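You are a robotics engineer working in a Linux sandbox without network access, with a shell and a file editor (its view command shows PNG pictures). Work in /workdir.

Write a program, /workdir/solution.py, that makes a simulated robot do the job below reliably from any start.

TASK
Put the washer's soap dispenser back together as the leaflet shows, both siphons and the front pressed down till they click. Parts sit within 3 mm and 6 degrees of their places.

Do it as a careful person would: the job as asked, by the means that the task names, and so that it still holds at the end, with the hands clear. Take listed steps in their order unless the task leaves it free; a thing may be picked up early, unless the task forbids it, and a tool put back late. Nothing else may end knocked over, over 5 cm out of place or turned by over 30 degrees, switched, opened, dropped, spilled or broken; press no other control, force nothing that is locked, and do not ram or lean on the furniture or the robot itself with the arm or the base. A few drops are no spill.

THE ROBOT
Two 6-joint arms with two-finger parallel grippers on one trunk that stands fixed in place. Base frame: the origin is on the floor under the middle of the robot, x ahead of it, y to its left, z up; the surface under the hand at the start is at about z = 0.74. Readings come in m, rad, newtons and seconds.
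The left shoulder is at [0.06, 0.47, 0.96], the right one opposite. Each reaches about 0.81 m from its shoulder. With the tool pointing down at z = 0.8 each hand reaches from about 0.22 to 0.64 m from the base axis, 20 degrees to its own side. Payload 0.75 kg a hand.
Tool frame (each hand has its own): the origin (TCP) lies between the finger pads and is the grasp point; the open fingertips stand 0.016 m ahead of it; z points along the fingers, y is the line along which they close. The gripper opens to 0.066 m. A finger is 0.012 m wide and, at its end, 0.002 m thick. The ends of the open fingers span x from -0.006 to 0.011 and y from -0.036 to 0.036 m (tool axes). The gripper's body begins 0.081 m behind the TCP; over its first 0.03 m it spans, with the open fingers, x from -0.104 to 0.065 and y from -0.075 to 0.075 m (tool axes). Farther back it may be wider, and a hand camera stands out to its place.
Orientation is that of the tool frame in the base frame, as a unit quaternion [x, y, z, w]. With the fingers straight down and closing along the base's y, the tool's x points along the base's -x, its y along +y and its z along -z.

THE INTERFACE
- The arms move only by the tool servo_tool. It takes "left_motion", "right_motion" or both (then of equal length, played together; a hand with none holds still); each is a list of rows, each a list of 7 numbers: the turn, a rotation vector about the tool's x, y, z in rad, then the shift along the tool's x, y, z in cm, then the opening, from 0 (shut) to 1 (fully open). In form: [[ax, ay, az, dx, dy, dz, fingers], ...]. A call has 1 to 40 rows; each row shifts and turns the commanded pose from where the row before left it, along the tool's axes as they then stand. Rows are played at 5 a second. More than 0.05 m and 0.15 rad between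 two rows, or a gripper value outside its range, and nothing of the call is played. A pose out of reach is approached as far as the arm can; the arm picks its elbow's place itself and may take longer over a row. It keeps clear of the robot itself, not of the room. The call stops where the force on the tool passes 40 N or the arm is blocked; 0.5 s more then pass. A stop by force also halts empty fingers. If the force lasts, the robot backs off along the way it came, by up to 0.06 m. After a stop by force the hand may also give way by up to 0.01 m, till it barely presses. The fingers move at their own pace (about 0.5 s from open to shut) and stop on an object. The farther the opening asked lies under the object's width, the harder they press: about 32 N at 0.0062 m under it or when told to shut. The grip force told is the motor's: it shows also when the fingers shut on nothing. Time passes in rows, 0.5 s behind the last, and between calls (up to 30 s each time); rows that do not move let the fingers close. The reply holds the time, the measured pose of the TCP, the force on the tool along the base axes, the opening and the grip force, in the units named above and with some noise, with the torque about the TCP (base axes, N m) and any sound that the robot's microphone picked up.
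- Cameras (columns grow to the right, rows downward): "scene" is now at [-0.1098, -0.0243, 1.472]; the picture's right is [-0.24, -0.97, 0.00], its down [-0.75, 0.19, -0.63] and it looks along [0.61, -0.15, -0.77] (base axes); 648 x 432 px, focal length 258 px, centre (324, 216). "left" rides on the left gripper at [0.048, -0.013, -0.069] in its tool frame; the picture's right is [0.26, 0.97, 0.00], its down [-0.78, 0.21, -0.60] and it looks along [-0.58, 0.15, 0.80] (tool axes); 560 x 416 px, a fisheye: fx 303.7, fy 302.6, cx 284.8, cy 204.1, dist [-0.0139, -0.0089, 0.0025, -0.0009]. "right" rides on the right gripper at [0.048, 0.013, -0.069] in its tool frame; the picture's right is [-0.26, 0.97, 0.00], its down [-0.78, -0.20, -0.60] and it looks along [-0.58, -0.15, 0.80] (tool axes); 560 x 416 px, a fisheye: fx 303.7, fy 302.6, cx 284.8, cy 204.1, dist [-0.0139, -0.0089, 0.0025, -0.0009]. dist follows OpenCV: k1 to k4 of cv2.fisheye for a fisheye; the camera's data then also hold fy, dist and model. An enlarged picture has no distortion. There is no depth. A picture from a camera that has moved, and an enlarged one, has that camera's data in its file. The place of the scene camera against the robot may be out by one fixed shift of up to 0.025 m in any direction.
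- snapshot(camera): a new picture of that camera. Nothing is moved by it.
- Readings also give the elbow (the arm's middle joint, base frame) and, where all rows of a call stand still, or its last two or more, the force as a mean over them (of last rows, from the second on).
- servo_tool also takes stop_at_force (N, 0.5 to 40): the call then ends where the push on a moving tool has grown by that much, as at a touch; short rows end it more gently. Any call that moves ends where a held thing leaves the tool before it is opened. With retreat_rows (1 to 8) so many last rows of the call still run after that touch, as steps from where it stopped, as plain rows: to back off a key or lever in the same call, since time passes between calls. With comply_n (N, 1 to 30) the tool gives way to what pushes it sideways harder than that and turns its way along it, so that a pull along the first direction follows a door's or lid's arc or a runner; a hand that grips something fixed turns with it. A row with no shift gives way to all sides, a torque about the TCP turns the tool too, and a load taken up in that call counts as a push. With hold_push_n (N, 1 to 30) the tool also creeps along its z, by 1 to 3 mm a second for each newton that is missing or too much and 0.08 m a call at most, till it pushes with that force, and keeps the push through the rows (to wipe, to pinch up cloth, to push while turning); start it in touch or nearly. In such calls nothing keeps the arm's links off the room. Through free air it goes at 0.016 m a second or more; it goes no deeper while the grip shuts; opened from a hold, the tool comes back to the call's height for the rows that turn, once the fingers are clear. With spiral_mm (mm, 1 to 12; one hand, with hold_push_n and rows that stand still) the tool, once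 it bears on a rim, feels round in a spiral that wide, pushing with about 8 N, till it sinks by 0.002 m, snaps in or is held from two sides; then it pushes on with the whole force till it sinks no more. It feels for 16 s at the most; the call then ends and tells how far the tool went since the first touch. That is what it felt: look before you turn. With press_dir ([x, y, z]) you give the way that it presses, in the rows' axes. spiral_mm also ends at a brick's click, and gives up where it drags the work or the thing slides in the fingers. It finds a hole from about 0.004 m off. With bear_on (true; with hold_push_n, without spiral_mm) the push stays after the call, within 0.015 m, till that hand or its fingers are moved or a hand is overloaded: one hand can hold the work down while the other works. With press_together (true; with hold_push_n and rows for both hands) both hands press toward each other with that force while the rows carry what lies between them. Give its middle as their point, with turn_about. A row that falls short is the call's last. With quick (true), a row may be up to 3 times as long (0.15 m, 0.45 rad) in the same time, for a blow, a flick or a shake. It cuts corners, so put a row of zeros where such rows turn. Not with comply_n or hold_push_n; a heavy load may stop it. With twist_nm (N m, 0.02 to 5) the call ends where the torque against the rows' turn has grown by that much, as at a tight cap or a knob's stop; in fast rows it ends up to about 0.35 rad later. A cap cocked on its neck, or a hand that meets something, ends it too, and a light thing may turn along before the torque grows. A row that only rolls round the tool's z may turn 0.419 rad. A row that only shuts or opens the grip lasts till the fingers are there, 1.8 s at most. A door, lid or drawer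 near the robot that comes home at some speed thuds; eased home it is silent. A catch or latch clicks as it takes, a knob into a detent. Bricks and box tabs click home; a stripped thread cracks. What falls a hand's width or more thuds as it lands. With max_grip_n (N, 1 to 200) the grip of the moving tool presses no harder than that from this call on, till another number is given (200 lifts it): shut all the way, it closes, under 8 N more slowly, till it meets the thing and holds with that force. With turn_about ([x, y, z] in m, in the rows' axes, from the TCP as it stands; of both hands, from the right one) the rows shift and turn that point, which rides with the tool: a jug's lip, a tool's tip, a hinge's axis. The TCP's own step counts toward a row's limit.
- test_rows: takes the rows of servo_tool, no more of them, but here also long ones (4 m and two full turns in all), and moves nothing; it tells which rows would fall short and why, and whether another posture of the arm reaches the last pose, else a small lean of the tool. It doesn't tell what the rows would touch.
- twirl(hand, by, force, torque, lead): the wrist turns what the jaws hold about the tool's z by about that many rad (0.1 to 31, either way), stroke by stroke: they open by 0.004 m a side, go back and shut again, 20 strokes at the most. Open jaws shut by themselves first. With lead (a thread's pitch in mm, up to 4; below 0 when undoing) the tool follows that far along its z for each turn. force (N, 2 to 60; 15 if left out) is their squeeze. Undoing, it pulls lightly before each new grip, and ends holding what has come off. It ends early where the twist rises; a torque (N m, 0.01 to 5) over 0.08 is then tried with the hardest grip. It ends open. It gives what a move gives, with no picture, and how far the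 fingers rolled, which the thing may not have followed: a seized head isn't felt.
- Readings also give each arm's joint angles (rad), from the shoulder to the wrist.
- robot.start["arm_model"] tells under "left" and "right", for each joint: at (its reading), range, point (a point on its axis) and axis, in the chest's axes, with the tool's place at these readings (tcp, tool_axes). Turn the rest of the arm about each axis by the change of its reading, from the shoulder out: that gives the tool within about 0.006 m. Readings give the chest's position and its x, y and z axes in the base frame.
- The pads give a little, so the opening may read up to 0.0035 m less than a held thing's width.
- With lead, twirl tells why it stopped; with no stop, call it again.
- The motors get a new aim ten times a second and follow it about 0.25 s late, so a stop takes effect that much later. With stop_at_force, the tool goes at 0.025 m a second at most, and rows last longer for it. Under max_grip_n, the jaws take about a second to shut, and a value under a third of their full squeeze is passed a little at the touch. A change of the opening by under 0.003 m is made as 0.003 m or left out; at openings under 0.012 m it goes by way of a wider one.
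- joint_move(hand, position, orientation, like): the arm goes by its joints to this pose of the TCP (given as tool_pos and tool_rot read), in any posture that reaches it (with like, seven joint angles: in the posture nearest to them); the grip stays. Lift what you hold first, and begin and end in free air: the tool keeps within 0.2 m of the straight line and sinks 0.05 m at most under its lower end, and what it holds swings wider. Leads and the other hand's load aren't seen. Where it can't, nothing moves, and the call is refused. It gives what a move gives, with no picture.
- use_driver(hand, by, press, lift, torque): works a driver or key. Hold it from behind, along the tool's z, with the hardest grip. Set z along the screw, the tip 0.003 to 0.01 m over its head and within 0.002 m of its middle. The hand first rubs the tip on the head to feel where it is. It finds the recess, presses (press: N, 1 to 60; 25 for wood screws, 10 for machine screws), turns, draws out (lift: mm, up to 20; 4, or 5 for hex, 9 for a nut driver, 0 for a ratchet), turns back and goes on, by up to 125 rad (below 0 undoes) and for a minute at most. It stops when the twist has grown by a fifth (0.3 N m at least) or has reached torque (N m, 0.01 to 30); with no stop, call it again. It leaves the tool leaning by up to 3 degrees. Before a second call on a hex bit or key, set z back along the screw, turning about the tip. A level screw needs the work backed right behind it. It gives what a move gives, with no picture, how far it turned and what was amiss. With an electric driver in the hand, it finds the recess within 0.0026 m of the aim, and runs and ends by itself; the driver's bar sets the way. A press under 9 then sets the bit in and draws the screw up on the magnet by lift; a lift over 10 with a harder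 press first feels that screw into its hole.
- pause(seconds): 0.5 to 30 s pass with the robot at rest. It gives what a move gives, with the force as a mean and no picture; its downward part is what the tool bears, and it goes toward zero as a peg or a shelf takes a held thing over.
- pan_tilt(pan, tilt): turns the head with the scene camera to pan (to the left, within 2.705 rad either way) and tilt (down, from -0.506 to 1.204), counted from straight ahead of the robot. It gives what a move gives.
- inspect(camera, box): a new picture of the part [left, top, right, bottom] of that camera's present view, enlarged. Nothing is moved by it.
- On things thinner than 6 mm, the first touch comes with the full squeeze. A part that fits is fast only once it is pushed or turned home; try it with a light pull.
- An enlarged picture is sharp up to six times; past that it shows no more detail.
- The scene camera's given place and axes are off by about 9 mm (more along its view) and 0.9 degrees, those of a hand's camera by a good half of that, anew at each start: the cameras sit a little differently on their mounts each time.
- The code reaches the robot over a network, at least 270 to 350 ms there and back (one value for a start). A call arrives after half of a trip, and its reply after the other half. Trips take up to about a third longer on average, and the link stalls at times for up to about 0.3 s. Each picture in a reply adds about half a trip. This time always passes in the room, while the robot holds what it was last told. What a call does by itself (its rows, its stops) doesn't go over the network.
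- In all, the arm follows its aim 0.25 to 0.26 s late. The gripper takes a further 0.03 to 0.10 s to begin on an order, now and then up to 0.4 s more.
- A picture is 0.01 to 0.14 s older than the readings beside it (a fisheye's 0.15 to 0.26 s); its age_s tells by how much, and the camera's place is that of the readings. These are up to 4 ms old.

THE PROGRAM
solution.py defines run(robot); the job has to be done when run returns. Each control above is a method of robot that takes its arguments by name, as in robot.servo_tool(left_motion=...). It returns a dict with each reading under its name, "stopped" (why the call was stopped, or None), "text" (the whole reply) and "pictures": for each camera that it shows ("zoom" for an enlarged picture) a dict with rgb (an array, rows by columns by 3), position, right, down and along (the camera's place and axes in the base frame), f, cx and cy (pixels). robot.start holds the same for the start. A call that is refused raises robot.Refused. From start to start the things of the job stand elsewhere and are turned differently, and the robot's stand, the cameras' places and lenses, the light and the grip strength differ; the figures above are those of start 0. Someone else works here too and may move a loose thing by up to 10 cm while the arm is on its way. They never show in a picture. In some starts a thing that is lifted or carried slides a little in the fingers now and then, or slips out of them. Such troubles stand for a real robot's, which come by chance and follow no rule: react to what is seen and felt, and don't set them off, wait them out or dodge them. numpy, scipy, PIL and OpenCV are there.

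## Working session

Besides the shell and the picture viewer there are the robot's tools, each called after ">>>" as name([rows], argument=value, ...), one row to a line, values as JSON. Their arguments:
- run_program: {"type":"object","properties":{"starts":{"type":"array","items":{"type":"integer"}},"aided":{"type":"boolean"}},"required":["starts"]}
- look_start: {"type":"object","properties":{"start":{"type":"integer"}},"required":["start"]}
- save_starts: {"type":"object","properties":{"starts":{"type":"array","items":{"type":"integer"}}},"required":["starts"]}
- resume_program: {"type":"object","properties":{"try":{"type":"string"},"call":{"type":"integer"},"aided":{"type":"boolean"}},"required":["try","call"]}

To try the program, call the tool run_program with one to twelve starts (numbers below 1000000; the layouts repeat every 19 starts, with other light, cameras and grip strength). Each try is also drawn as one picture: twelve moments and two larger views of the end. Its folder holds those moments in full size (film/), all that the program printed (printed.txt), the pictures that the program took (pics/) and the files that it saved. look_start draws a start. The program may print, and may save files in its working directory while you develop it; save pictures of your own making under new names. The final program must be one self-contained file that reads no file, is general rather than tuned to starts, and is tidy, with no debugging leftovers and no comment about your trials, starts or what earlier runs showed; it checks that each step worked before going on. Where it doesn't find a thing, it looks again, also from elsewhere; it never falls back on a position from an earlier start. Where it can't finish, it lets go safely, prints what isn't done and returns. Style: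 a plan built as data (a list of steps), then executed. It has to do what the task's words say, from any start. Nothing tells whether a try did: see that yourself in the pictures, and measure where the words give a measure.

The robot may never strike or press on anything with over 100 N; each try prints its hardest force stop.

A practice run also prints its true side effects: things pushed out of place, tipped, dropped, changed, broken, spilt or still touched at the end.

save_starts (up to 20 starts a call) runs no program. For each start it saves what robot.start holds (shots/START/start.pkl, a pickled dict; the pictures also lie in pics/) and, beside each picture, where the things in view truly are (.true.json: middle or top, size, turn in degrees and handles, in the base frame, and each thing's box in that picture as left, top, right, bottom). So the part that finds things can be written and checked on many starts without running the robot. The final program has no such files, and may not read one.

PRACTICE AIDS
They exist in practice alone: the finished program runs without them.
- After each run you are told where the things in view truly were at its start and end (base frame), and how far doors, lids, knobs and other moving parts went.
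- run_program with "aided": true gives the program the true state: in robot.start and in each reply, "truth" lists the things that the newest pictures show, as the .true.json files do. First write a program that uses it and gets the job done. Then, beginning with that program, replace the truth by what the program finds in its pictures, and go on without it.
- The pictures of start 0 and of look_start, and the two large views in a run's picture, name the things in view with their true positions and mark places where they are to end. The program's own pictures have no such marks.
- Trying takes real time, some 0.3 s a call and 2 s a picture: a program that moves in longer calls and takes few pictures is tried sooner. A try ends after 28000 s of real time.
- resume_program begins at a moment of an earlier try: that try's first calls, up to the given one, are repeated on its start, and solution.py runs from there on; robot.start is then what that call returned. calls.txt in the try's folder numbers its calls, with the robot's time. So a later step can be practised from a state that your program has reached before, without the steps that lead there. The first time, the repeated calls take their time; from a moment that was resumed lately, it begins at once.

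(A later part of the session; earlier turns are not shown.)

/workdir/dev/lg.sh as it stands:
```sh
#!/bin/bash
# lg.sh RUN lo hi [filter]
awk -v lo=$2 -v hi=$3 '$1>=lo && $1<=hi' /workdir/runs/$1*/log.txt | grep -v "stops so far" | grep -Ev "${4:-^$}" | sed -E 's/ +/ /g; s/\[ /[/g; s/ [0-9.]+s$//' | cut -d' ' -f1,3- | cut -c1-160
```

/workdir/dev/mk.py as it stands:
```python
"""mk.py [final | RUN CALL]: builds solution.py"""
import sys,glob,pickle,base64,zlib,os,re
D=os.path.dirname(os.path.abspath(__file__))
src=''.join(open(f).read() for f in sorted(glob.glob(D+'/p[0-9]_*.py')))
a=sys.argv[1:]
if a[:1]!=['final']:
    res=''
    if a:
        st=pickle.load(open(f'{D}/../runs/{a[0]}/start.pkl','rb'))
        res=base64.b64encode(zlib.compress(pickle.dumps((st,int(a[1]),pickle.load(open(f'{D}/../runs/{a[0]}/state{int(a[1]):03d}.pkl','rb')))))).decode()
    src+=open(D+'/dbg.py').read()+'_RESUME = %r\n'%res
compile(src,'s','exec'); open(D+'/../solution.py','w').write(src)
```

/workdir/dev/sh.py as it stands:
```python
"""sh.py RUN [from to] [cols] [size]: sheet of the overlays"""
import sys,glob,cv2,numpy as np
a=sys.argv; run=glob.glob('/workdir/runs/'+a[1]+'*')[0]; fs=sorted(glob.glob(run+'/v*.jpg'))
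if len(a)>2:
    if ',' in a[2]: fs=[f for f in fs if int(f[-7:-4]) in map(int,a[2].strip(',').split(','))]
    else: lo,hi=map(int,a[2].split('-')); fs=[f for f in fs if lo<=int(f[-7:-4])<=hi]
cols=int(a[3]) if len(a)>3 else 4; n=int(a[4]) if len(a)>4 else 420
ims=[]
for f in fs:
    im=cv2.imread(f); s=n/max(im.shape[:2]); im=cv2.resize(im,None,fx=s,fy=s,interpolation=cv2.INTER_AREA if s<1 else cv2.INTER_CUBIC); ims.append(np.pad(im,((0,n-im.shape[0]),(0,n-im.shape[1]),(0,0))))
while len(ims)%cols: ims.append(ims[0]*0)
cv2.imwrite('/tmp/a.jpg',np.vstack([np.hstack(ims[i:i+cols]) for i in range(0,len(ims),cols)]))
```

```bash
cd /workdir; python3 dev/sm.py 25
```

```text
# 025_start10 246   623
     6 survey t0.81 p0.72 | 
     8 bring_tr t0.60 | 
    29 insert p0.82 h0.80 t0.82 | z49 @ 46 something is under the right hand
    49 insert h0.80 t0.73 p0.77 | z49 L6(-0.3,-0.2) s3 s0 s2 s-0 press4 [-1 0 -1 -0 -0 0]
    68 bleach s p0.70 h0.73 t0.67 | z48 L7(0.4,0.7) s0 s-0 s0 click20 [0 -0 -0 -0 0 -1]
   106 softener p0.74 h0.77 t0.70 | z47 L7(0.3,0.8) s-0 s0 s-0 click18 [1 -1 -1 -1 -2 -0]
   147 bring_tr t0.63 p0.50 h0.84 | z55 L14(-0.3,0.4) s1 s-1 s-0 s-1 press4 [0 -1 -1 -0 -0 -0]
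   205 front p0.82 h0.61 t0.69 | z64 L5(3.7,0.7) s-0 s2 s-3 s-3 s0 s1 s-1 s-4 click18 [-2 1 2 -0 1 0]
# 025_start11 225   570
     6 survey t0.83 p0.61 | 
     8 bring_tr t0.37 | @ 17 the left hand has not got round the tray
    19 bring_tr t0.36 | 
    40 insert p0.73 h0.75 t0.68 | z48 L5(0.7,-0.2) s1 s-1 s0 s-0 press4 [-2 2 -1 1 -1 0]
    70 bleach s p0.69 h0.70 t0.67 | z49 L6(-0.4,0.3) s-1 s-1 s-0 click16 [1 -1 -1 -1 -0 -0]
   105 softener p0.67 h0.73 t0.66 | z49 L8(0.2,-0.6) s0 s-1 s1 click20 [1 -1 -1 -1 -0 -1]
   147 divider p0.60 h0.41 t0.61 | z56 L7(0.2,0.4) s-0 s1 s1 s0 press4 [-1 -0 -1 -0 1 0]
   181 front p0.76 h0.78 t0.71 | z66 L5(5.,-0.6) s-0 s1 s0 s1 s0 s1 s1 s-1 click18 [-2 0 0 -0 0 0]
# 025_start12 313   753
     6 survey t0.85 p0.70 | 
     8 bring_tr t0.57 | 
    27 insert p0.62 h0.75 t0.19 | @ 44 the tray is not where it was
    44 recover t0.79 | 
    47 bring_tr t0.57 h0.75 p0.73 | z50 L7(1.2,-0.2) s-0 s0 s-1 s-2 press4 [-0 4 -1 1 -1 2] @ 84 the insert is not in its seat
    85 insert p0.65 h0.67 t0.57 | z48 L4(0.7,-0.7) s0 s1 s0 s-1 press4 [-0 1 -0 0 -1 0]
   115 bleach s p0.73 h0.64 t0.62 | z48 L5(0.6,0.) s1 s0 s0 click20 [1 0 -1 0 -1 -0]
   151 softener p0.71 h0.66 t0.63 | z48 L12(2.2,0.3) s-0 s0 s-0 click16 [2 -0 -1 -1 -2 -0]
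   196 divider p0.70 h0.73 t0.61 | z55 L6(1.,0.3) s-2 s-1 s-1 s1 press4 [-0 0 -1 -0 0 0]
   226 front p0.75 | @242 the right hand has not got round the front
   244 front p0.67 h0.66 t0.62 | z66 L9(12.5,-0.9) s-0 s-0 s-1 s1 s0 s1 s-1 s-1 press8 [-7 18 3 1 0 -0] @294 the front is not in its seat
   295 front p0.68 | @312 > right hand out of reach, approached as far as th @313 the right hand has not got round the front
# 025_start5 257   618
     6 survey t0.82 p0.72 | 
     8 bring_tr t0.50 | 
    29 insert p0.73 h0.77 t0.69 | z49 L13(-0.1,0.1) s1 s0 s-0 s-0 press4 [-0 -0 -0 -0 0 -0]
    67 bleach s p0.74 h0.67 t0.67 | z49 L9(-0.6,0.3) s-0 s0 s-0 click18 [1 -0 -1 -0 -1 -0]
   108 softener p0.74 h0.74 t0.65 | z48 L8(0.,-0.9) s0 s2 s0 click18 [1 -1 -1 -1 -2 0]
   148 divider p0.62 h0.54 t0.64 | z55 L12(0.6,0.3) s-2 s-1 s-1 s-2 press4 [0 -0 -2 -1 0 -0]
   188 front p0.75 h0.67 t0.60 | z65 z63 L7(3.1,-0.8) s0 s-0 s-4 s-4 s-4 s-4 s-5 s-4 s-4 s-4 s-4 s-4 s-4 s-4 s-3 s-3 s1 L6(4.,-0.4) s-1 s-2 s1 s2 s1 s2 s-0 s-2 click18 [-2 0 1 -1 1 1]
# 025_start8 207   520
     6 survey t0.81 p0.70 | 
     8 bring_tr t0.55 | 
    28 insert p0.74 h0.75 t0.63 | z49 L8(-0.2,-0.4) s2 s3 s0 s0 press4 [-1 2 -0 0 0 1]
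    63 bleach s p0.64 h0.68 t0.64 | z48 L6(-0.1,0.8) s0 s-0 s1 click22 [1 -1 -1 -1 -1 -0]
   105 softener p0.73 h0.69 t0.66 | z48 L6(-0.7,-0.2) s1 s2 s0 click16 [1 -1 -1 -1 -1 -0]
   143 divider p0.61 h0.69 t0.60 | z55 L5(-0.7,0.2) s0 s2 s-0 s0 press4 [0 -1 -1 -0 0 0]
   177 front p0.58 | @185 row 11 (right hand): the force on the tool passed 
   187 front p0.56 | @195 row 10 (right hand): the force on the tool passed 
   197 front p0.46 | @207 row 9 (right hand): the force on the tool passed i
# 025_start9 215   555
     6 survey t0.85 p0.70 | 
     8 bring_tr t0.53 | 
    28 insert p0.74 h0.71 t0.53 | z49 L8(-0.6,-0.1) s-1 s0 s0 s-1 press4 [1 1 -1 -0 -1 -1]
    61 bleach s p0.65 h0.64 t0.56 | z49 L9(0.2,-0.1) s-1 s-1 s-0 click16 [1 -1 -2 -1 -1 -0]
    99 softener p0.65 h0.66 t0.57 | z49 L7(0.1,0.4) s-1 s-1 s-0 click16 [1 -1 -1 -1 -1 -0]
   137 divider p0.59 h0.49 t0.47 | z55 L8(-0.6,0.4) s-0 s1 s-0 s0 press4 [-0 -0 -2 -1 0 -1]
   169 front p0.76 h0.62 t0.46 | z65 L9(4.6,-0.8) s-0 s1 s-1 s0 s0 s-0 s1 s-2 click16 [-2 -0 -0 -0 1 -0]
```

```bash
cd /workdir; dev/lg.sh 025_start8 177 196; grep "find front" runs/025_start8/log.txt | head -2 | cut -c1-120; ls runs/025_start8/v1[789]*.jpg | xargs -n1 basename | tr '\n' ' '; python3 dev/sh.py 025_start8 178-192 3 520
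```

```text
177 find divider q0.74 n119 (379.3 61.0 742.4) yaw 179.0 tilt 0.5 d [-0.7 -3.6 -0.3] mm [-0.3 0.7 -0.2] deg
177 off_seat divider [0.1 -0.6 -1.3] mm [-0.2 0.5 0.4] deg
177 == put_in front
177 choose room 0.37 hold (4.0 3.5 75.0) yaw 90.0 tilt 0.0
178 grip 36.0 -> 36.0
179 move (391.1 -436.2 864.0) yaw 0.1 tilt 0.7 bend 2.13 miss [-2.6 4.2 0.9] mm [1. -0.6 -0.3] deg
180 find front q0.58 n197 (351.9 -438.7 735.9) yaw -92.2 tilt 1.4 d [-36.1 -5.8 -10.5] mm [0.4 -1.1 -2.3] deg
181 grip 36.0 -> 36.0
185 > stopped in row 11 (right hand): the force on the tool passed its limit at 44 N (the readings are from after the stop); the commanded pose is now the measu
185 !! TROUBLE the right hand was stopped: stopped in row 11 (right hand): the force on the tool passed its limit at 44 N (the readings are from after the stop)
185 == recover
186 move (355.9 -443.6 864.1) yaw -2.5 tilt 1.9 bend 2.27 miss [-1.4 -0.7 -2.2] mm [-0.2 0.4 0. ] deg
187 move (420.0 -380.0 1020.0) yaw 0.0 tilt 0.0 bend 1.67 miss [-1.9 -1.6 -4. ] mm [-0.1 0.3 -0.3] deg
187 == put_in front
187 choose room 0.37 hold (4.0 3.5 75.0) yaw 90.0 tilt 0.0
188 grip 36.0 -> 36.0
189 move (353.4 -442.6 864.1) yaw -2.2 tilt 1.4 bend 2.27 miss [-0.7 -0.8 0.1] mm [0.1 0.2 -0. ] deg
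190 find front q0.56 n191 (337.6 -443.2 737.0) yaw -92.2 tilt 1.7 d [-14.3 -4.5 1.1] mm [-0.1 -0.3 0. ] deg
191 grip 36.0 -> 36.0
195 > stopped in row 10 (right hand): the force on the tool passed its limit at 45 N (the readings are from after the stop); the commanded pose is now the measu
195 !! TROUBLE the right hand was stopped: stopped in row 10 (right hand): the force on the tool passed its limit at 45 N (the readings are from after the stop)
195 == recover
196 move (341.0 -448.7 864.1) yaw -2.4 tilt 2.2 bend 2.33 miss [-0.8 -0.2 -3.3] mm [-0. 0.4 -0. ] deg
  8    11   find front q0.84 n234 (389.0 -441.7 745.3) yaw 90.1 tilt 0.5 d [ -11.  -141.7    1.3] mm [-0.5 -0.2  0.1] de
  8    11   find front q0.74 n400 (388.0 -432.9 746.4) yaw -89.9 tilt 0.7 d [ -12.  -132.9    2.4] mm [-0.6 -0.3  0.1] d
v176.jpg v177.jpg v180.jpg v190.jpg 
```

View /tmp/a.jpg

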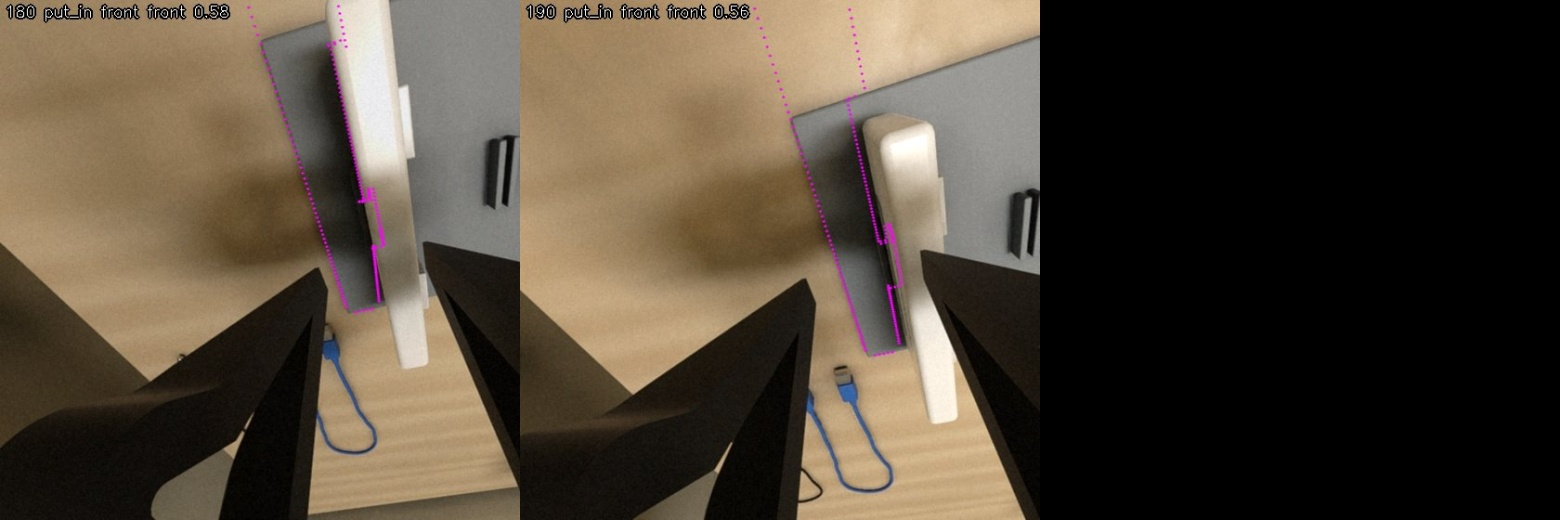

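```bash
cd /workdir/dev; wc -l p*.py dbg.py mk.py; cat p1_geom.py p2_shape.py p3_view.py
```

```text
   68 p1_geom.py
  126 p2_shape.py
  214 p3_view.py
   37 p4_chain.py
  262 p5_arm.py
   31 p6_things.py
  405 p7_job.py
  122 dbg.py
   12 mk.py
 1277 total
import itertools

import cv2
import numpy as np
from scipy.spatial.transform import Rotation

MM = 1e-3
DEG = np.pi / 180
DOWN = np.diag([-1., 1, -1, 1])     # the tool with its fingers straight down


# ---------------------------------------------------------------- poses (4 x 4)

def pose(xyz=(0, 0, 0), turn=(0, 0, 0)):
    out = np.eye(4)
    out[:3, :3] = Rotation.from_rotvec(turn).as_matrix()
    out[:3, 3] = xyz
    return out


def flat(x, y, z, yaw):
    return pose((x, y, z), (0, 0, yaw))


def inv(T):
    out = np.eye(4)
    out[:3, :3] = T[:3, :3].T
    out[:3, 3] = -T[:3, :3].T @ T[:3, 3]
    return out


def apply(T, points):
    return np.asarray(points, float) @ T[:3, :3].T + T[:3, 3]


def rotvec(R):
    return Rotation.from_matrix(R[:3, :3]).as_rotvec()


def gap(A, B):
    """Shift and turn that take pose A to pose B, along the axes they are given in."""
    return np.r_[B[:3, 3] - A[:3, 3], rotvec(B[:3, :3] @ A[:3, :3].T)]


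def nudge(T, d):
    """Pose T shifted by d[:3] and turned about its own origin by d[3:]."""
    turn = Rotation.from_rotvec(d[3:] if len(d) > 3 else (0, 0, 0)) * Rotation.from_matrix(T[:3, :3])
    return pose(T[:3, 3] + d[:3], turn.as_rotvec())


def lifted(T, dz):
    return nudge(T, np.array([0, 0, dz]))


def yaw_of(T):
    return np.arctan2(T[1, 0] - T[0, 1], T[0, 0] + T[1, 1])


def tilt_of(T):
    return np.arccos(np.clip(T[2, 2], -1, 1))


def wrap(angle):
    return (angle + np.pi) % (2 * np.pi) - np.pi


def unit(v):
    return v / (np.linalg.norm(v, axis=-1, keepdims=True) + 1e-12)


# ---------------------------------------------------------------- shapes

class Shape:
    """A rigid thing made of boxes and upright rods (mm), with points along its edges.

    A box is (x0, x1, y0, y1, z0, z1, edge radius, or 0 where it shows no edges), a rod (x, y, radius, z0, z1).
    """

    def __init__(self, colour, boxes, rods=(), step=2.0, corner=0.0):
        self.colour = colour
        boxes = np.array(boxes, float) * MM
        self.rods = np.array(rods, float).reshape(-1, 5) * MM
        cores = [(x - .7 * r, x + .7 * r, y - .7 * r, y + .7 * r, z0, z1) for x, y, r, z0, z1 in self.rods]
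        solids = np.vstack([boxes[:, :6], np.reshape(cores, (-1, 6))])
        self.low, self.high = solids[:, 0::2], solids[:, 1::2]
        self.bounds = np.array([self.low.min(0), self.high.max(0)])
        self.middle = self.bounds.mean(0)
        self.corners = np.array([c for box in zip(self.low, self.high) for c in itertools.product(*zip(*box))])
        rows = []
        for box in boxes[boxes[:, 6] > 0]:
            rows += self._box_edges(box, step * MM, corner * MM)
        for x, y, r, z0, z1 in self.rods:
            for z in np.arange(z0 + 3 * MM, z1 - 3 * MM, step * MM):
                for side in (1, -1):
                    rows.append([x, y, z, 0, 0, 1, side, 0, 0, 0, 0, 0, r, 2])
        rows = np.array(rows)
        self.point, self.tangent, self.face_a, self.face_b = (rows[:, i:i + 3] for i in (0, 3, 6, 9))
        self.radius, self.kind = rows[:, 12], rows[:, 13]

    def _box_edges(self, box, step, corner):
        """Rows of point, tangent, two face normals, radius and kind (0 ridge, 1 groove)."""
        low, high, radius, eye, rows = box[0:6:2], box[1:6:2], box[6], np.eye(3), []
        for k, sa, sb in itertools.product(range(3), (-1, 1), (-1, 1)):
            i, j = (k + 1) % 3, (k + 2) % 3
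            span = high[k] - low[k] - 2 * radius
            if span < 2 * MM:
                continue
            count = max(2, int(span / step))
            points = np.tile(np.where(sa * eye[i] + sb * eye[j] > 0, high, low), (count, 1))
            points[:, k] = low[k] + radius + span * (np.arange(count) + .5) / count
            a, b = sa * eye[i], sb * eye[j]
            both, only_a, only_b = (self.holds(points + 0.2 * MM * d) for d in (a + b, a - b, b - a))
            inset = (self.bounds[1] - self.middle - np.abs(points - self.middle))[:, :2].max(1)
            for p, ab, oa, ob in zip(*(v[inset > corner - 1e-6] for v in (points, both, only_a, only_b))):
                if not (ab or oa or ob):
                    rows.append([*(p - radius * (a + b)), *eye[k], *a, *b, radius, 0])
                elif ab and oa != ob:
                    rows.append([*p, *eye[k], *(-a if oa else a), *(b if oa else -b), 0, 1])
        return rows

    def holds(self, points, margin=0.0):
        p = points[:, None]
        return ((p > self.low - margin) & (p < self.high + margin)).all(2).any(1)

    def blocks(self, points, eye, margin=0.0):
        """Whether the thing lies between each point and the eye."""
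        ray = (eye - points)[:, None]
        ray = np.where(np.abs(ray) < 1e-9, 1e-9, ray)
        t0, t1 = (self.low - margin - points[:, None]) / ray, (self.high + margin - points[:, None]) / ray
        enter, leave = np.minimum(t0, t1).max(2), np.maximum(t0, t1).min(2)
        return ((enter < leave) & (leave > 0) & (enter < 1)).any(1)

    def edges(self, eye, every=1):
        """Edge points seen from the eye: place, tangent, a direction to one side, and which side is the thing's."""
        p, t, a, b, r, kind = (v[::every] for v in (self.point, self.tangent, self.face_a, self.face_b, self.radius, self.kind))
        sight = unit(eye - p)
        glossy = (kind == 0) & (np.maximum((sight * a).sum(1), (sight * b).sum(1)) < .2)
        sight = unit(sight - t * (sight * t).sum(1, keepdims=True))
        across = np.cross(t, sight)
        facing_a, facing_b = (sight * a).sum(1), (sight * b).sum(1)
        outline = (kind == 2) | (kind == 0) & ((facing_a > 0) != (facing_b > 0))
        crease = (kind < 2) & (facing_a > .08) & (facing_b > .08) & (r < 2 * MM)
        side = np.where(kind == 2, a[:, 0], np.sign((across * (a + b)).sum(1)))
        out = np.where(outline[:, None], across * side[:, None], unit(a + b))
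        place = p + r[:, None] * out
        probe = np.where((kind == 0)[:, None], p + (r[:, None] + .1 * MM) * (a + b), place + .2 * MM * out)
        keep = np.flatnonzero(outline | crease)
        keep = keep[~self.blocks(probe[keep], eye)]
        inward = np.where(outline[:, None], -out, np.where((a[:, 2] > b[:, 2])[:, None], -b, -a))
        if self.colour == "white":
            top = np.maximum(a[:, 2] * (facing_a > .1), b[:, 2] * (facing_b > .1)) > .5
            signed = (top & (kind == 0))[keep]
        elif self.colour == "grey":
            signed = np.zeros(len(keep), bool)
        else:
            behind = probe[keep] + 3 * (probe[keep] - eye)
            signed = (outline & ~glossy & (p[:, 2] > 5 * MM))[keep] & ~self.blocks(behind, probe[keep] + .3 * MM * out[keep])
        return place[keep], t[keep], inward[keep], signed


class Fingers:
    """The two wedge-shaped fingers at an opening, in the tool's frame."""

    colour = "black"
    middle = np.zeros(3)
    TIP = np.array([-1.3, 8.3, -.2, 1.8]) * MM       # x from, x to, y from, y to at the very end
    ROOT = np.array([-14.4, 15.4, 3.5, 18]) * MM     # the same, 36 mm farther back

    def __init__(self, width):
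        self.width = width

    def ring(self, side, z, grow=0.0):
        """The four corners of a finger's cross-section."""
        x0, x1, y0, y1 = self.TIP + (self.ROOT - self.TIP) * (16 * MM - z) / (36 * MM) + grow * np.array([-1, 1, -1, 1])
        return np.array([[x, side * (self.width / 2 + y), z] for x, y in ((x0, y0), (x1, y0), (x1, y1), (x0, y1))])

    def hulls(self, grow):
        return [np.vstack([self.ring(side, 16 * MM + grow, grow), self.ring(side, -20 * MM, grow),
                           self.ring(side, -50 * MM, grow + 2 * MM)]) for side in (1, -1)]

    def edges(self, eye, every=1):
        rows = []
        for side in (1, -1):
            tip, root = self.ring(side, 16 * MM), self.ring(side, -12 * MM)
            corners = np.vstack([tip, root])
            for a, b in [(tip[k], end[j]) for k in range(4) for end, j in ((root, k), (tip, k - 1))]:
                normal = unit(np.cross(b - a, eye - a))
                heights = (corners - a) @ normal
                if heights.min() > -1e-6 or heights.max() < 1e-6:
                    count = int(np.linalg.norm(b - a) / (.6 * MM))
                    for s in (np.arange(1, count - 1) + .5) / count:
                        rows.append([*(a + s * (b - a)), *unit(b - a), *(normal * np.sign(heights.mean()))])
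        rows = np.array(rows)[::every]
        return rows[:, :3], rows[:, 3:6], rows[:, 6:], np.ones(len(rows), bool)


# ---------------------------------------------------------------- pictures

LEAST_TINT = {"yellow": .65, "green": .2, "blue": .2}


def tint(rgb, colour):
    """How strongly each pixel has the colour, on a scale on which a clear edge is a step of about 0.3."""
    r, g, b = np.moveaxis(np.log(rgb + 12), -1, 0)
    if colour == "white":
        return 1.5 * b
    if colour == "black":
        return -.1 * (r + g + b)
    if colour == "yellow":
        return .5 * (r + g) - b
    if colour == "green":
        return g - .7 * r - .3 * b
    return .7 * (b - r)


class View:
    """An enlarged (undistorted) picture, with the camera's pose as it was read."""

    def __init__(self, picture):
        self.rgb = np.asarray(picture["rgb"], np.float32)
        self.f, self.centre = picture["f"], np.array([picture["cx"], picture["cy"]]) - .5
        self.size = np.array(self.rgb.shape[1::-1])
        self.camera = camera_pose(picture)
        self.hidden = (self.rgb.max(2) == 0).astype(np.uint8)
        self._layers = {}

    def project(self, points):
        return self.f * points[..., :2] / np.maximum(points[..., 2:], 1e-3) + self.centre

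    def ray(self, pixel):
        return np.append((np.asarray(pixel) - self.centre) / self.f, 1)

    def layers(self, colour, blur):
        """Tint, brightness and blueness, smoothed."""
        if (colour, blur) not in self._layers:
            rgb = cv2.GaussianBlur(self.rgb, (0, 0), blur)
            self._layers[colour, blur] = np.dstack([tint(rgb, colour), np.log(rgb.mean(2) + 12), 2.5 * tint(rgb, "blue")])
        return self._layers[colour, blur]

    def cover(self, points, grow=0):
        """Leave out the part of the picture that the points (camera frame) span, grown by so many pixels."""
        outline = cv2.convexHull(np.rint(self.project(points)).astype(np.int32))
        cv2.fillConvexPoly(self.hidden, outline, 1)
        cv2.polylines(self.hidden, [outline], True, 1, 2 * grow + 1)
        self._layers = {}

    def free(self, pixels, margin):
        """Whether each pixel is in the picture and not behind the fingers."""
        if "room" not in self._layers:
            room = np.pad(1 - self.hidden[1:-1, 1:-1], 1)
            self._layers["room"] = cv2.distanceTransform(room, cv2.DIST_L2, 3)
        u, v = np.clip(np.rint(pixels), 0, self.size - 1).astype(int).T
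        return self._layers["room"][v, u] > margin

    def edges(self, shape, T, others=(), every=1, margin=3):
        """The shape's edge points in view at pose T (camera frame): place, pixel, normal and whether it has a sign."""
        place, tangent, inward, signed = shape.edges(inv(T)[:3, 3], every)
        place, tangent, inward = apply(T, place), tangent @ T[:3, :3].T, inward @ T[:3, :3].T
        pixel = self.project(place)
        along = self.project(place + MM * tangent) - pixel
        normal = unit(along) @ [[0, 1], [-1, 0]]
        normal *= np.where(((self.project(place + MM * inward) - pixel) * normal).sum(1) < 0, -1, 1)[:, None]
        keep = (place[:, 2] > .02) & (np.linalg.norm(along, axis=1) * place[:, 2] > .25 * MM * self.f)
        if margin is not None:
            keep &= self.free(pixel, margin)
        for other, at in others:
            back = inv(at)
            keep[keep] = ~other.blocks(apply(back, place[keep]), back[:3, 3], .5 * MM)
        return place[keep], pixel[keep], normal[keep], signed[keep]

    def profiles(self, colour, pixel, normal, signed, blur, reach):
        """Edge strength (0 to 1) and its peaks' offsets, along each normal."""
        offsets = np.arange(-reach - 2, reach + 3) * blur * .8
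        tangent = normal @ [[0, -1], [1, 0]]
        total = 0
        for slide in (-2.5 * blur, 0, 2.5 * blur):
            at = (pixel + slide * tangent)[:, None] + offsets[:, None] * normal[:, None]
            total = total + cv2.remap(self.layers(colour, blur), at.astype(np.float32), None, cv2.INTER_LINEAR,
                                      borderMode=cv2.BORDER_REPLICATE) / 3
        slope = total[:, 2:] - total[:, :-2]
        rise = np.where(signed[:, None], slope[..., 0], np.hypot(slope[..., 1], slope[..., 2]))
        left, mid, right = rise[:, :-2], rise[:, 1:-1], rise[:, 2:]
        peak = (mid > left) & (mid >= right) & (mid > 0)
        where = offsets[2:-2] + .4 * blur * np.where(peak, (left - right) / np.minimum(left - 2 * mid + right, -1e-9), 0)
        return peak * mid ** 2 / (mid ** 2 + np.where(signed, .08, .05)[:, None] ** 2), where

    def jacobian(self, place, normal, origin):
        """How far each edge point moves along its normal, for a shift and a turn about the origin."""
        slope = np.c_[normal, -(normal * place[:, :2]).sum(1) / place[:, 2]] * self.f / place[:, 2:]
        return np.c_[slope, np.cross(place - origin, slope)]

    def fit(self, shape, start, belief=None, others=(), blurs=(3, 2, 1.2, 1.2)):
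        """Move the shape from its start pose onto the picture's edges. Belief is an information matrix about the start."""
        belief = spread(20 * MM, 8 * DEG) if belief is None else belief
        T = start
        for blur in blurs:
            place, pixel, normal, signed = self.edges(shape, T, others, margin=2 * blur + 1)
            if len(place) < 12:
                return Fit(start, 0.0, 0)
            strength, where = self.profiles(shape.colour, pixel, normal, signed, blur, 7)
            J, so_far, d = self.jacobian(place, normal, T[:3, 3]), gap(start, T), np.zeros(6)
            for width in blur * np.array([2.5, 2, 1.5, 1.1, .8, .6, .6]):
                w = strength * np.exp(-.5 * ((where - (J @ d)[:, None]) / width) ** 2)
                w *= np.where(signed, 1, .5)[:, None] / (w.sum(1, keepdims=True) + .25) / (3 * width) ** 2
                known = J.T @ (J * w.sum(1)[:, None])
                d = np.linalg.solve(known + belief, J.T @ (w * where).sum(1) - belief @ so_far)
            T = nudge(T, d)
        hit = (strength * np.exp(-.5 * ((where - (J @ d)[:, None]) / blur) ** 2)).max(1)
        if shape.colour in LEAST_TINT:
            inside = cv2.remap(self.layers(shape.colour, blur)[..., 0], (pixel + 2.5 * normal)[None].astype(np.float32),
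                               None, cv2.INTER_LINEAR, borderMode=cv2.BORDER_REPLICATE)[0]
            hit = hit * (np.where(signed, inside, np.percentile(inside, 70)) > LEAST_TINT[shape.colour])
        return Fit(T, np.average(hit, weights=np.where(signed, 1, .3)), len(hit))

    def find(self, shape, guess, reach, swing, rise=6 * MM, tip=2 * DEG, others=(), tries=4):
        """The best fit within reach (m) and swing (rad, about the vertical) of a guessed pose, whose height and
        tilt are known to about rise and tip. All poses are in the base frame."""
        back, eye, middle = inv(self.camera), self.camera[:3, 3], apply(guess, shape.middle)
        others = [(other, back @ T) for other, T in others]
        depth = max(apply(back, middle)[2], .05)
        radius = min(np.linalg.norm(shape.bounds[1] - shape.middle) * self.f / depth, 300)
        cell = 2 * int(np.clip(radius / 40 + .5, 1, 4))
        yaws = np.linspace(-swing, swing, 2 * int(swing * radius / (2.5 * cell) + .5) + 1) if swing * radius > 1.25 * cell else [0]
        count = int(reach / min(.08 * depth + .01, 28 * cell * depth / self.f)) + 1
        spots = reach * (2 * np.arange(count) + 1 - count) / count
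        heights = [-rise, 0, rise] if rise * radius > 3 * cell * depth else [0]
        guesses = [back @ nudge(guess, np.array([x, y, z, 0, 0, yaw])) for x in spots for y in spots for z in heights for yaw in yaws]
        starts = []
        for T in self.search(shape, guesses, 1.15 * reach / count, others, 12 * tries, cell):
            T = self.camera @ T
            ray = apply(T, shape.middle) - eye
            height = np.clip(eye[2] + ray[2], middle[2] + heights[0], middle[2] + heights[-1])
            T = nudge(T, ray * np.clip((height - eye[2]) / ray[2] - 1, -.2, .2))
            apart = [np.linalg.norm(apply(T, shape.bounds) - apply(S, shape.bounds), axis=1).max() for S in starts]
            if len(starts) < tries and min(apart, default=1) * self.f / depth > 1.5 * cell:
                starts.append(T)
        axes = np.kron(np.eye(2), self.camera[:3, :3])
        belief = axes.T @ np.diag(np.array([20 * MM, 20 * MM, rise, tip, tip, 8 * DEG]) ** -2.) @ axes
        blurs = {2: (2, 1.2, 1.2), 4: (3, 2, 1.2, 1.2)}.get(cell, (4, 3, 2, 1.2, 1.2))
        best = max((self.fit(shape, back @ T, belief, others, blurs) for T in [guess] + starts), key=lambda fit: fit.merit)
        return Fit(self.camera @ best.T, best.quality, best.count)

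    def search(self, shape, guesses, reach, others=(), keep=3, cell=4):
        """The best few of the guessed poses, each slid across the picture by up to reach (m)."""
        maps, pad = self._edge_maps(shape.colour, cell)
        found = []
        for T in guesses:
            place, pixel, normal, signed = self.edges(shape, T, others, every=3, margin=None)
            middle = apply(T, shape.middle)
            n = int(min(pad // 2, reach * self.f / max(middle[2], .02) / cell + 1))
            spot = np.rint((pixel + .5) / cell - .5).astype(int) + pad
            inside = ((spot >= n) & (spot < np.array(maps.shape[:0:-1]) - n)).all(1)
            if inside.sum() < 8:
                continue
            turn = np.rint(np.arctan2(normal[:, 1], normal[:, 0]) / (np.pi / 8)).astype(int)
            score = np.zeros((2 * n + 1, 2 * n + 1), np.float32)
            for (u, v), layer in zip(spot[inside], np.where(signed, turn % 16, 16 + turn % 8)[inside]):
                score += maps[layer, v - n:v + n + 1, u - n:u + n + 1]
            score /= np.sqrt(inside.sum())
            for _ in range(2):
                v, u = np.unravel_index(score.argmax(), score.shape)
                shift = np.array([u - n, v - n, 0]) * cell * middle[2] / self.f
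                found.append((score[v, u], nudge(T, shift)))
                score[max(v - 2, 0):v + 3, max(u - 2, 0):u + 3] = -np.inf
        found.sort(key=lambda item: -item[0])
        return [T for _, T in found[:keep]]

    def _edge_maps(self, colour, cell):
        """Coarse maps of edge strength: 16 signed directions of the tint, 8 unsigned ones of the brightness."""
        if (colour, "maps", cell) not in self._layers:
            layers = self.layers(colour, .5 * cell)
            dx, dy = (cv2.Sobel(layers, cv2.CV_32F, *order)[::2, ::2] * cell / 10 for order in ((1, 0), (0, 1)))
            size, angle = np.hypot(dx, dy), np.arctan2(dy, dx)
            bluer = size[..., 2] > size[..., 1]
            size[bluer, 1], angle[bluer, 1] = size[bluer, 2], angle[bluer, 2]
            hidden = cv2.dilate(self.hidden, np.ones((2 * cell + 1,) * 2, np.uint8))[::2, ::2] > 0
            maps, pad = [], 64
            for k in range(24):
                layer, period, scale, weight = (0, 1, .08, 1) if k < 16 else (1, 2, .05, .3)
                aligned = np.exp(-(wrap(period * (angle[..., layer] - k % 16 * np.pi / 8)) / period / .4) ** 2)
                strength = aligned * size[..., layer] ** 2 / (size[..., layer] ** 2 + scale ** 2)
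                strength = weight * np.where(hidden, 0, strength - .15).astype(np.float32)
                maps.append(np.pad(cv2.resize(strength, tuple(self.size // cell), interpolation=cv2.INTER_AREA), pad))
            self._layers[colour, "maps", cell] = np.array(maps), pad
        return self._layers[colour, "maps", cell]


class Fit:
    """A fitted pose, the share of its edge points that lie on edges, and their number."""

    def __init__(self, T, quality, count):
        self.T, self.quality, self.count = T, quality, count

    @property
    def merit(self):
        return (self.quality - .2) * np.sqrt(self.count)


def spread(shift, turn):
    """The information matrix of a pose known to about that shift and turn."""
    return np.diag(np.r_[np.ones(3) / shift, np.ones(3) / turn] ** 2)


def camera_pose(picture):
    T = np.eye(4)
    T[:3, :3] = Rotation.from_matrix(np.column_stack([picture[k] for k in ("right", "down", "along")])).as_matrix()
    T[:3, 3] = picture["position"]
    return T
```

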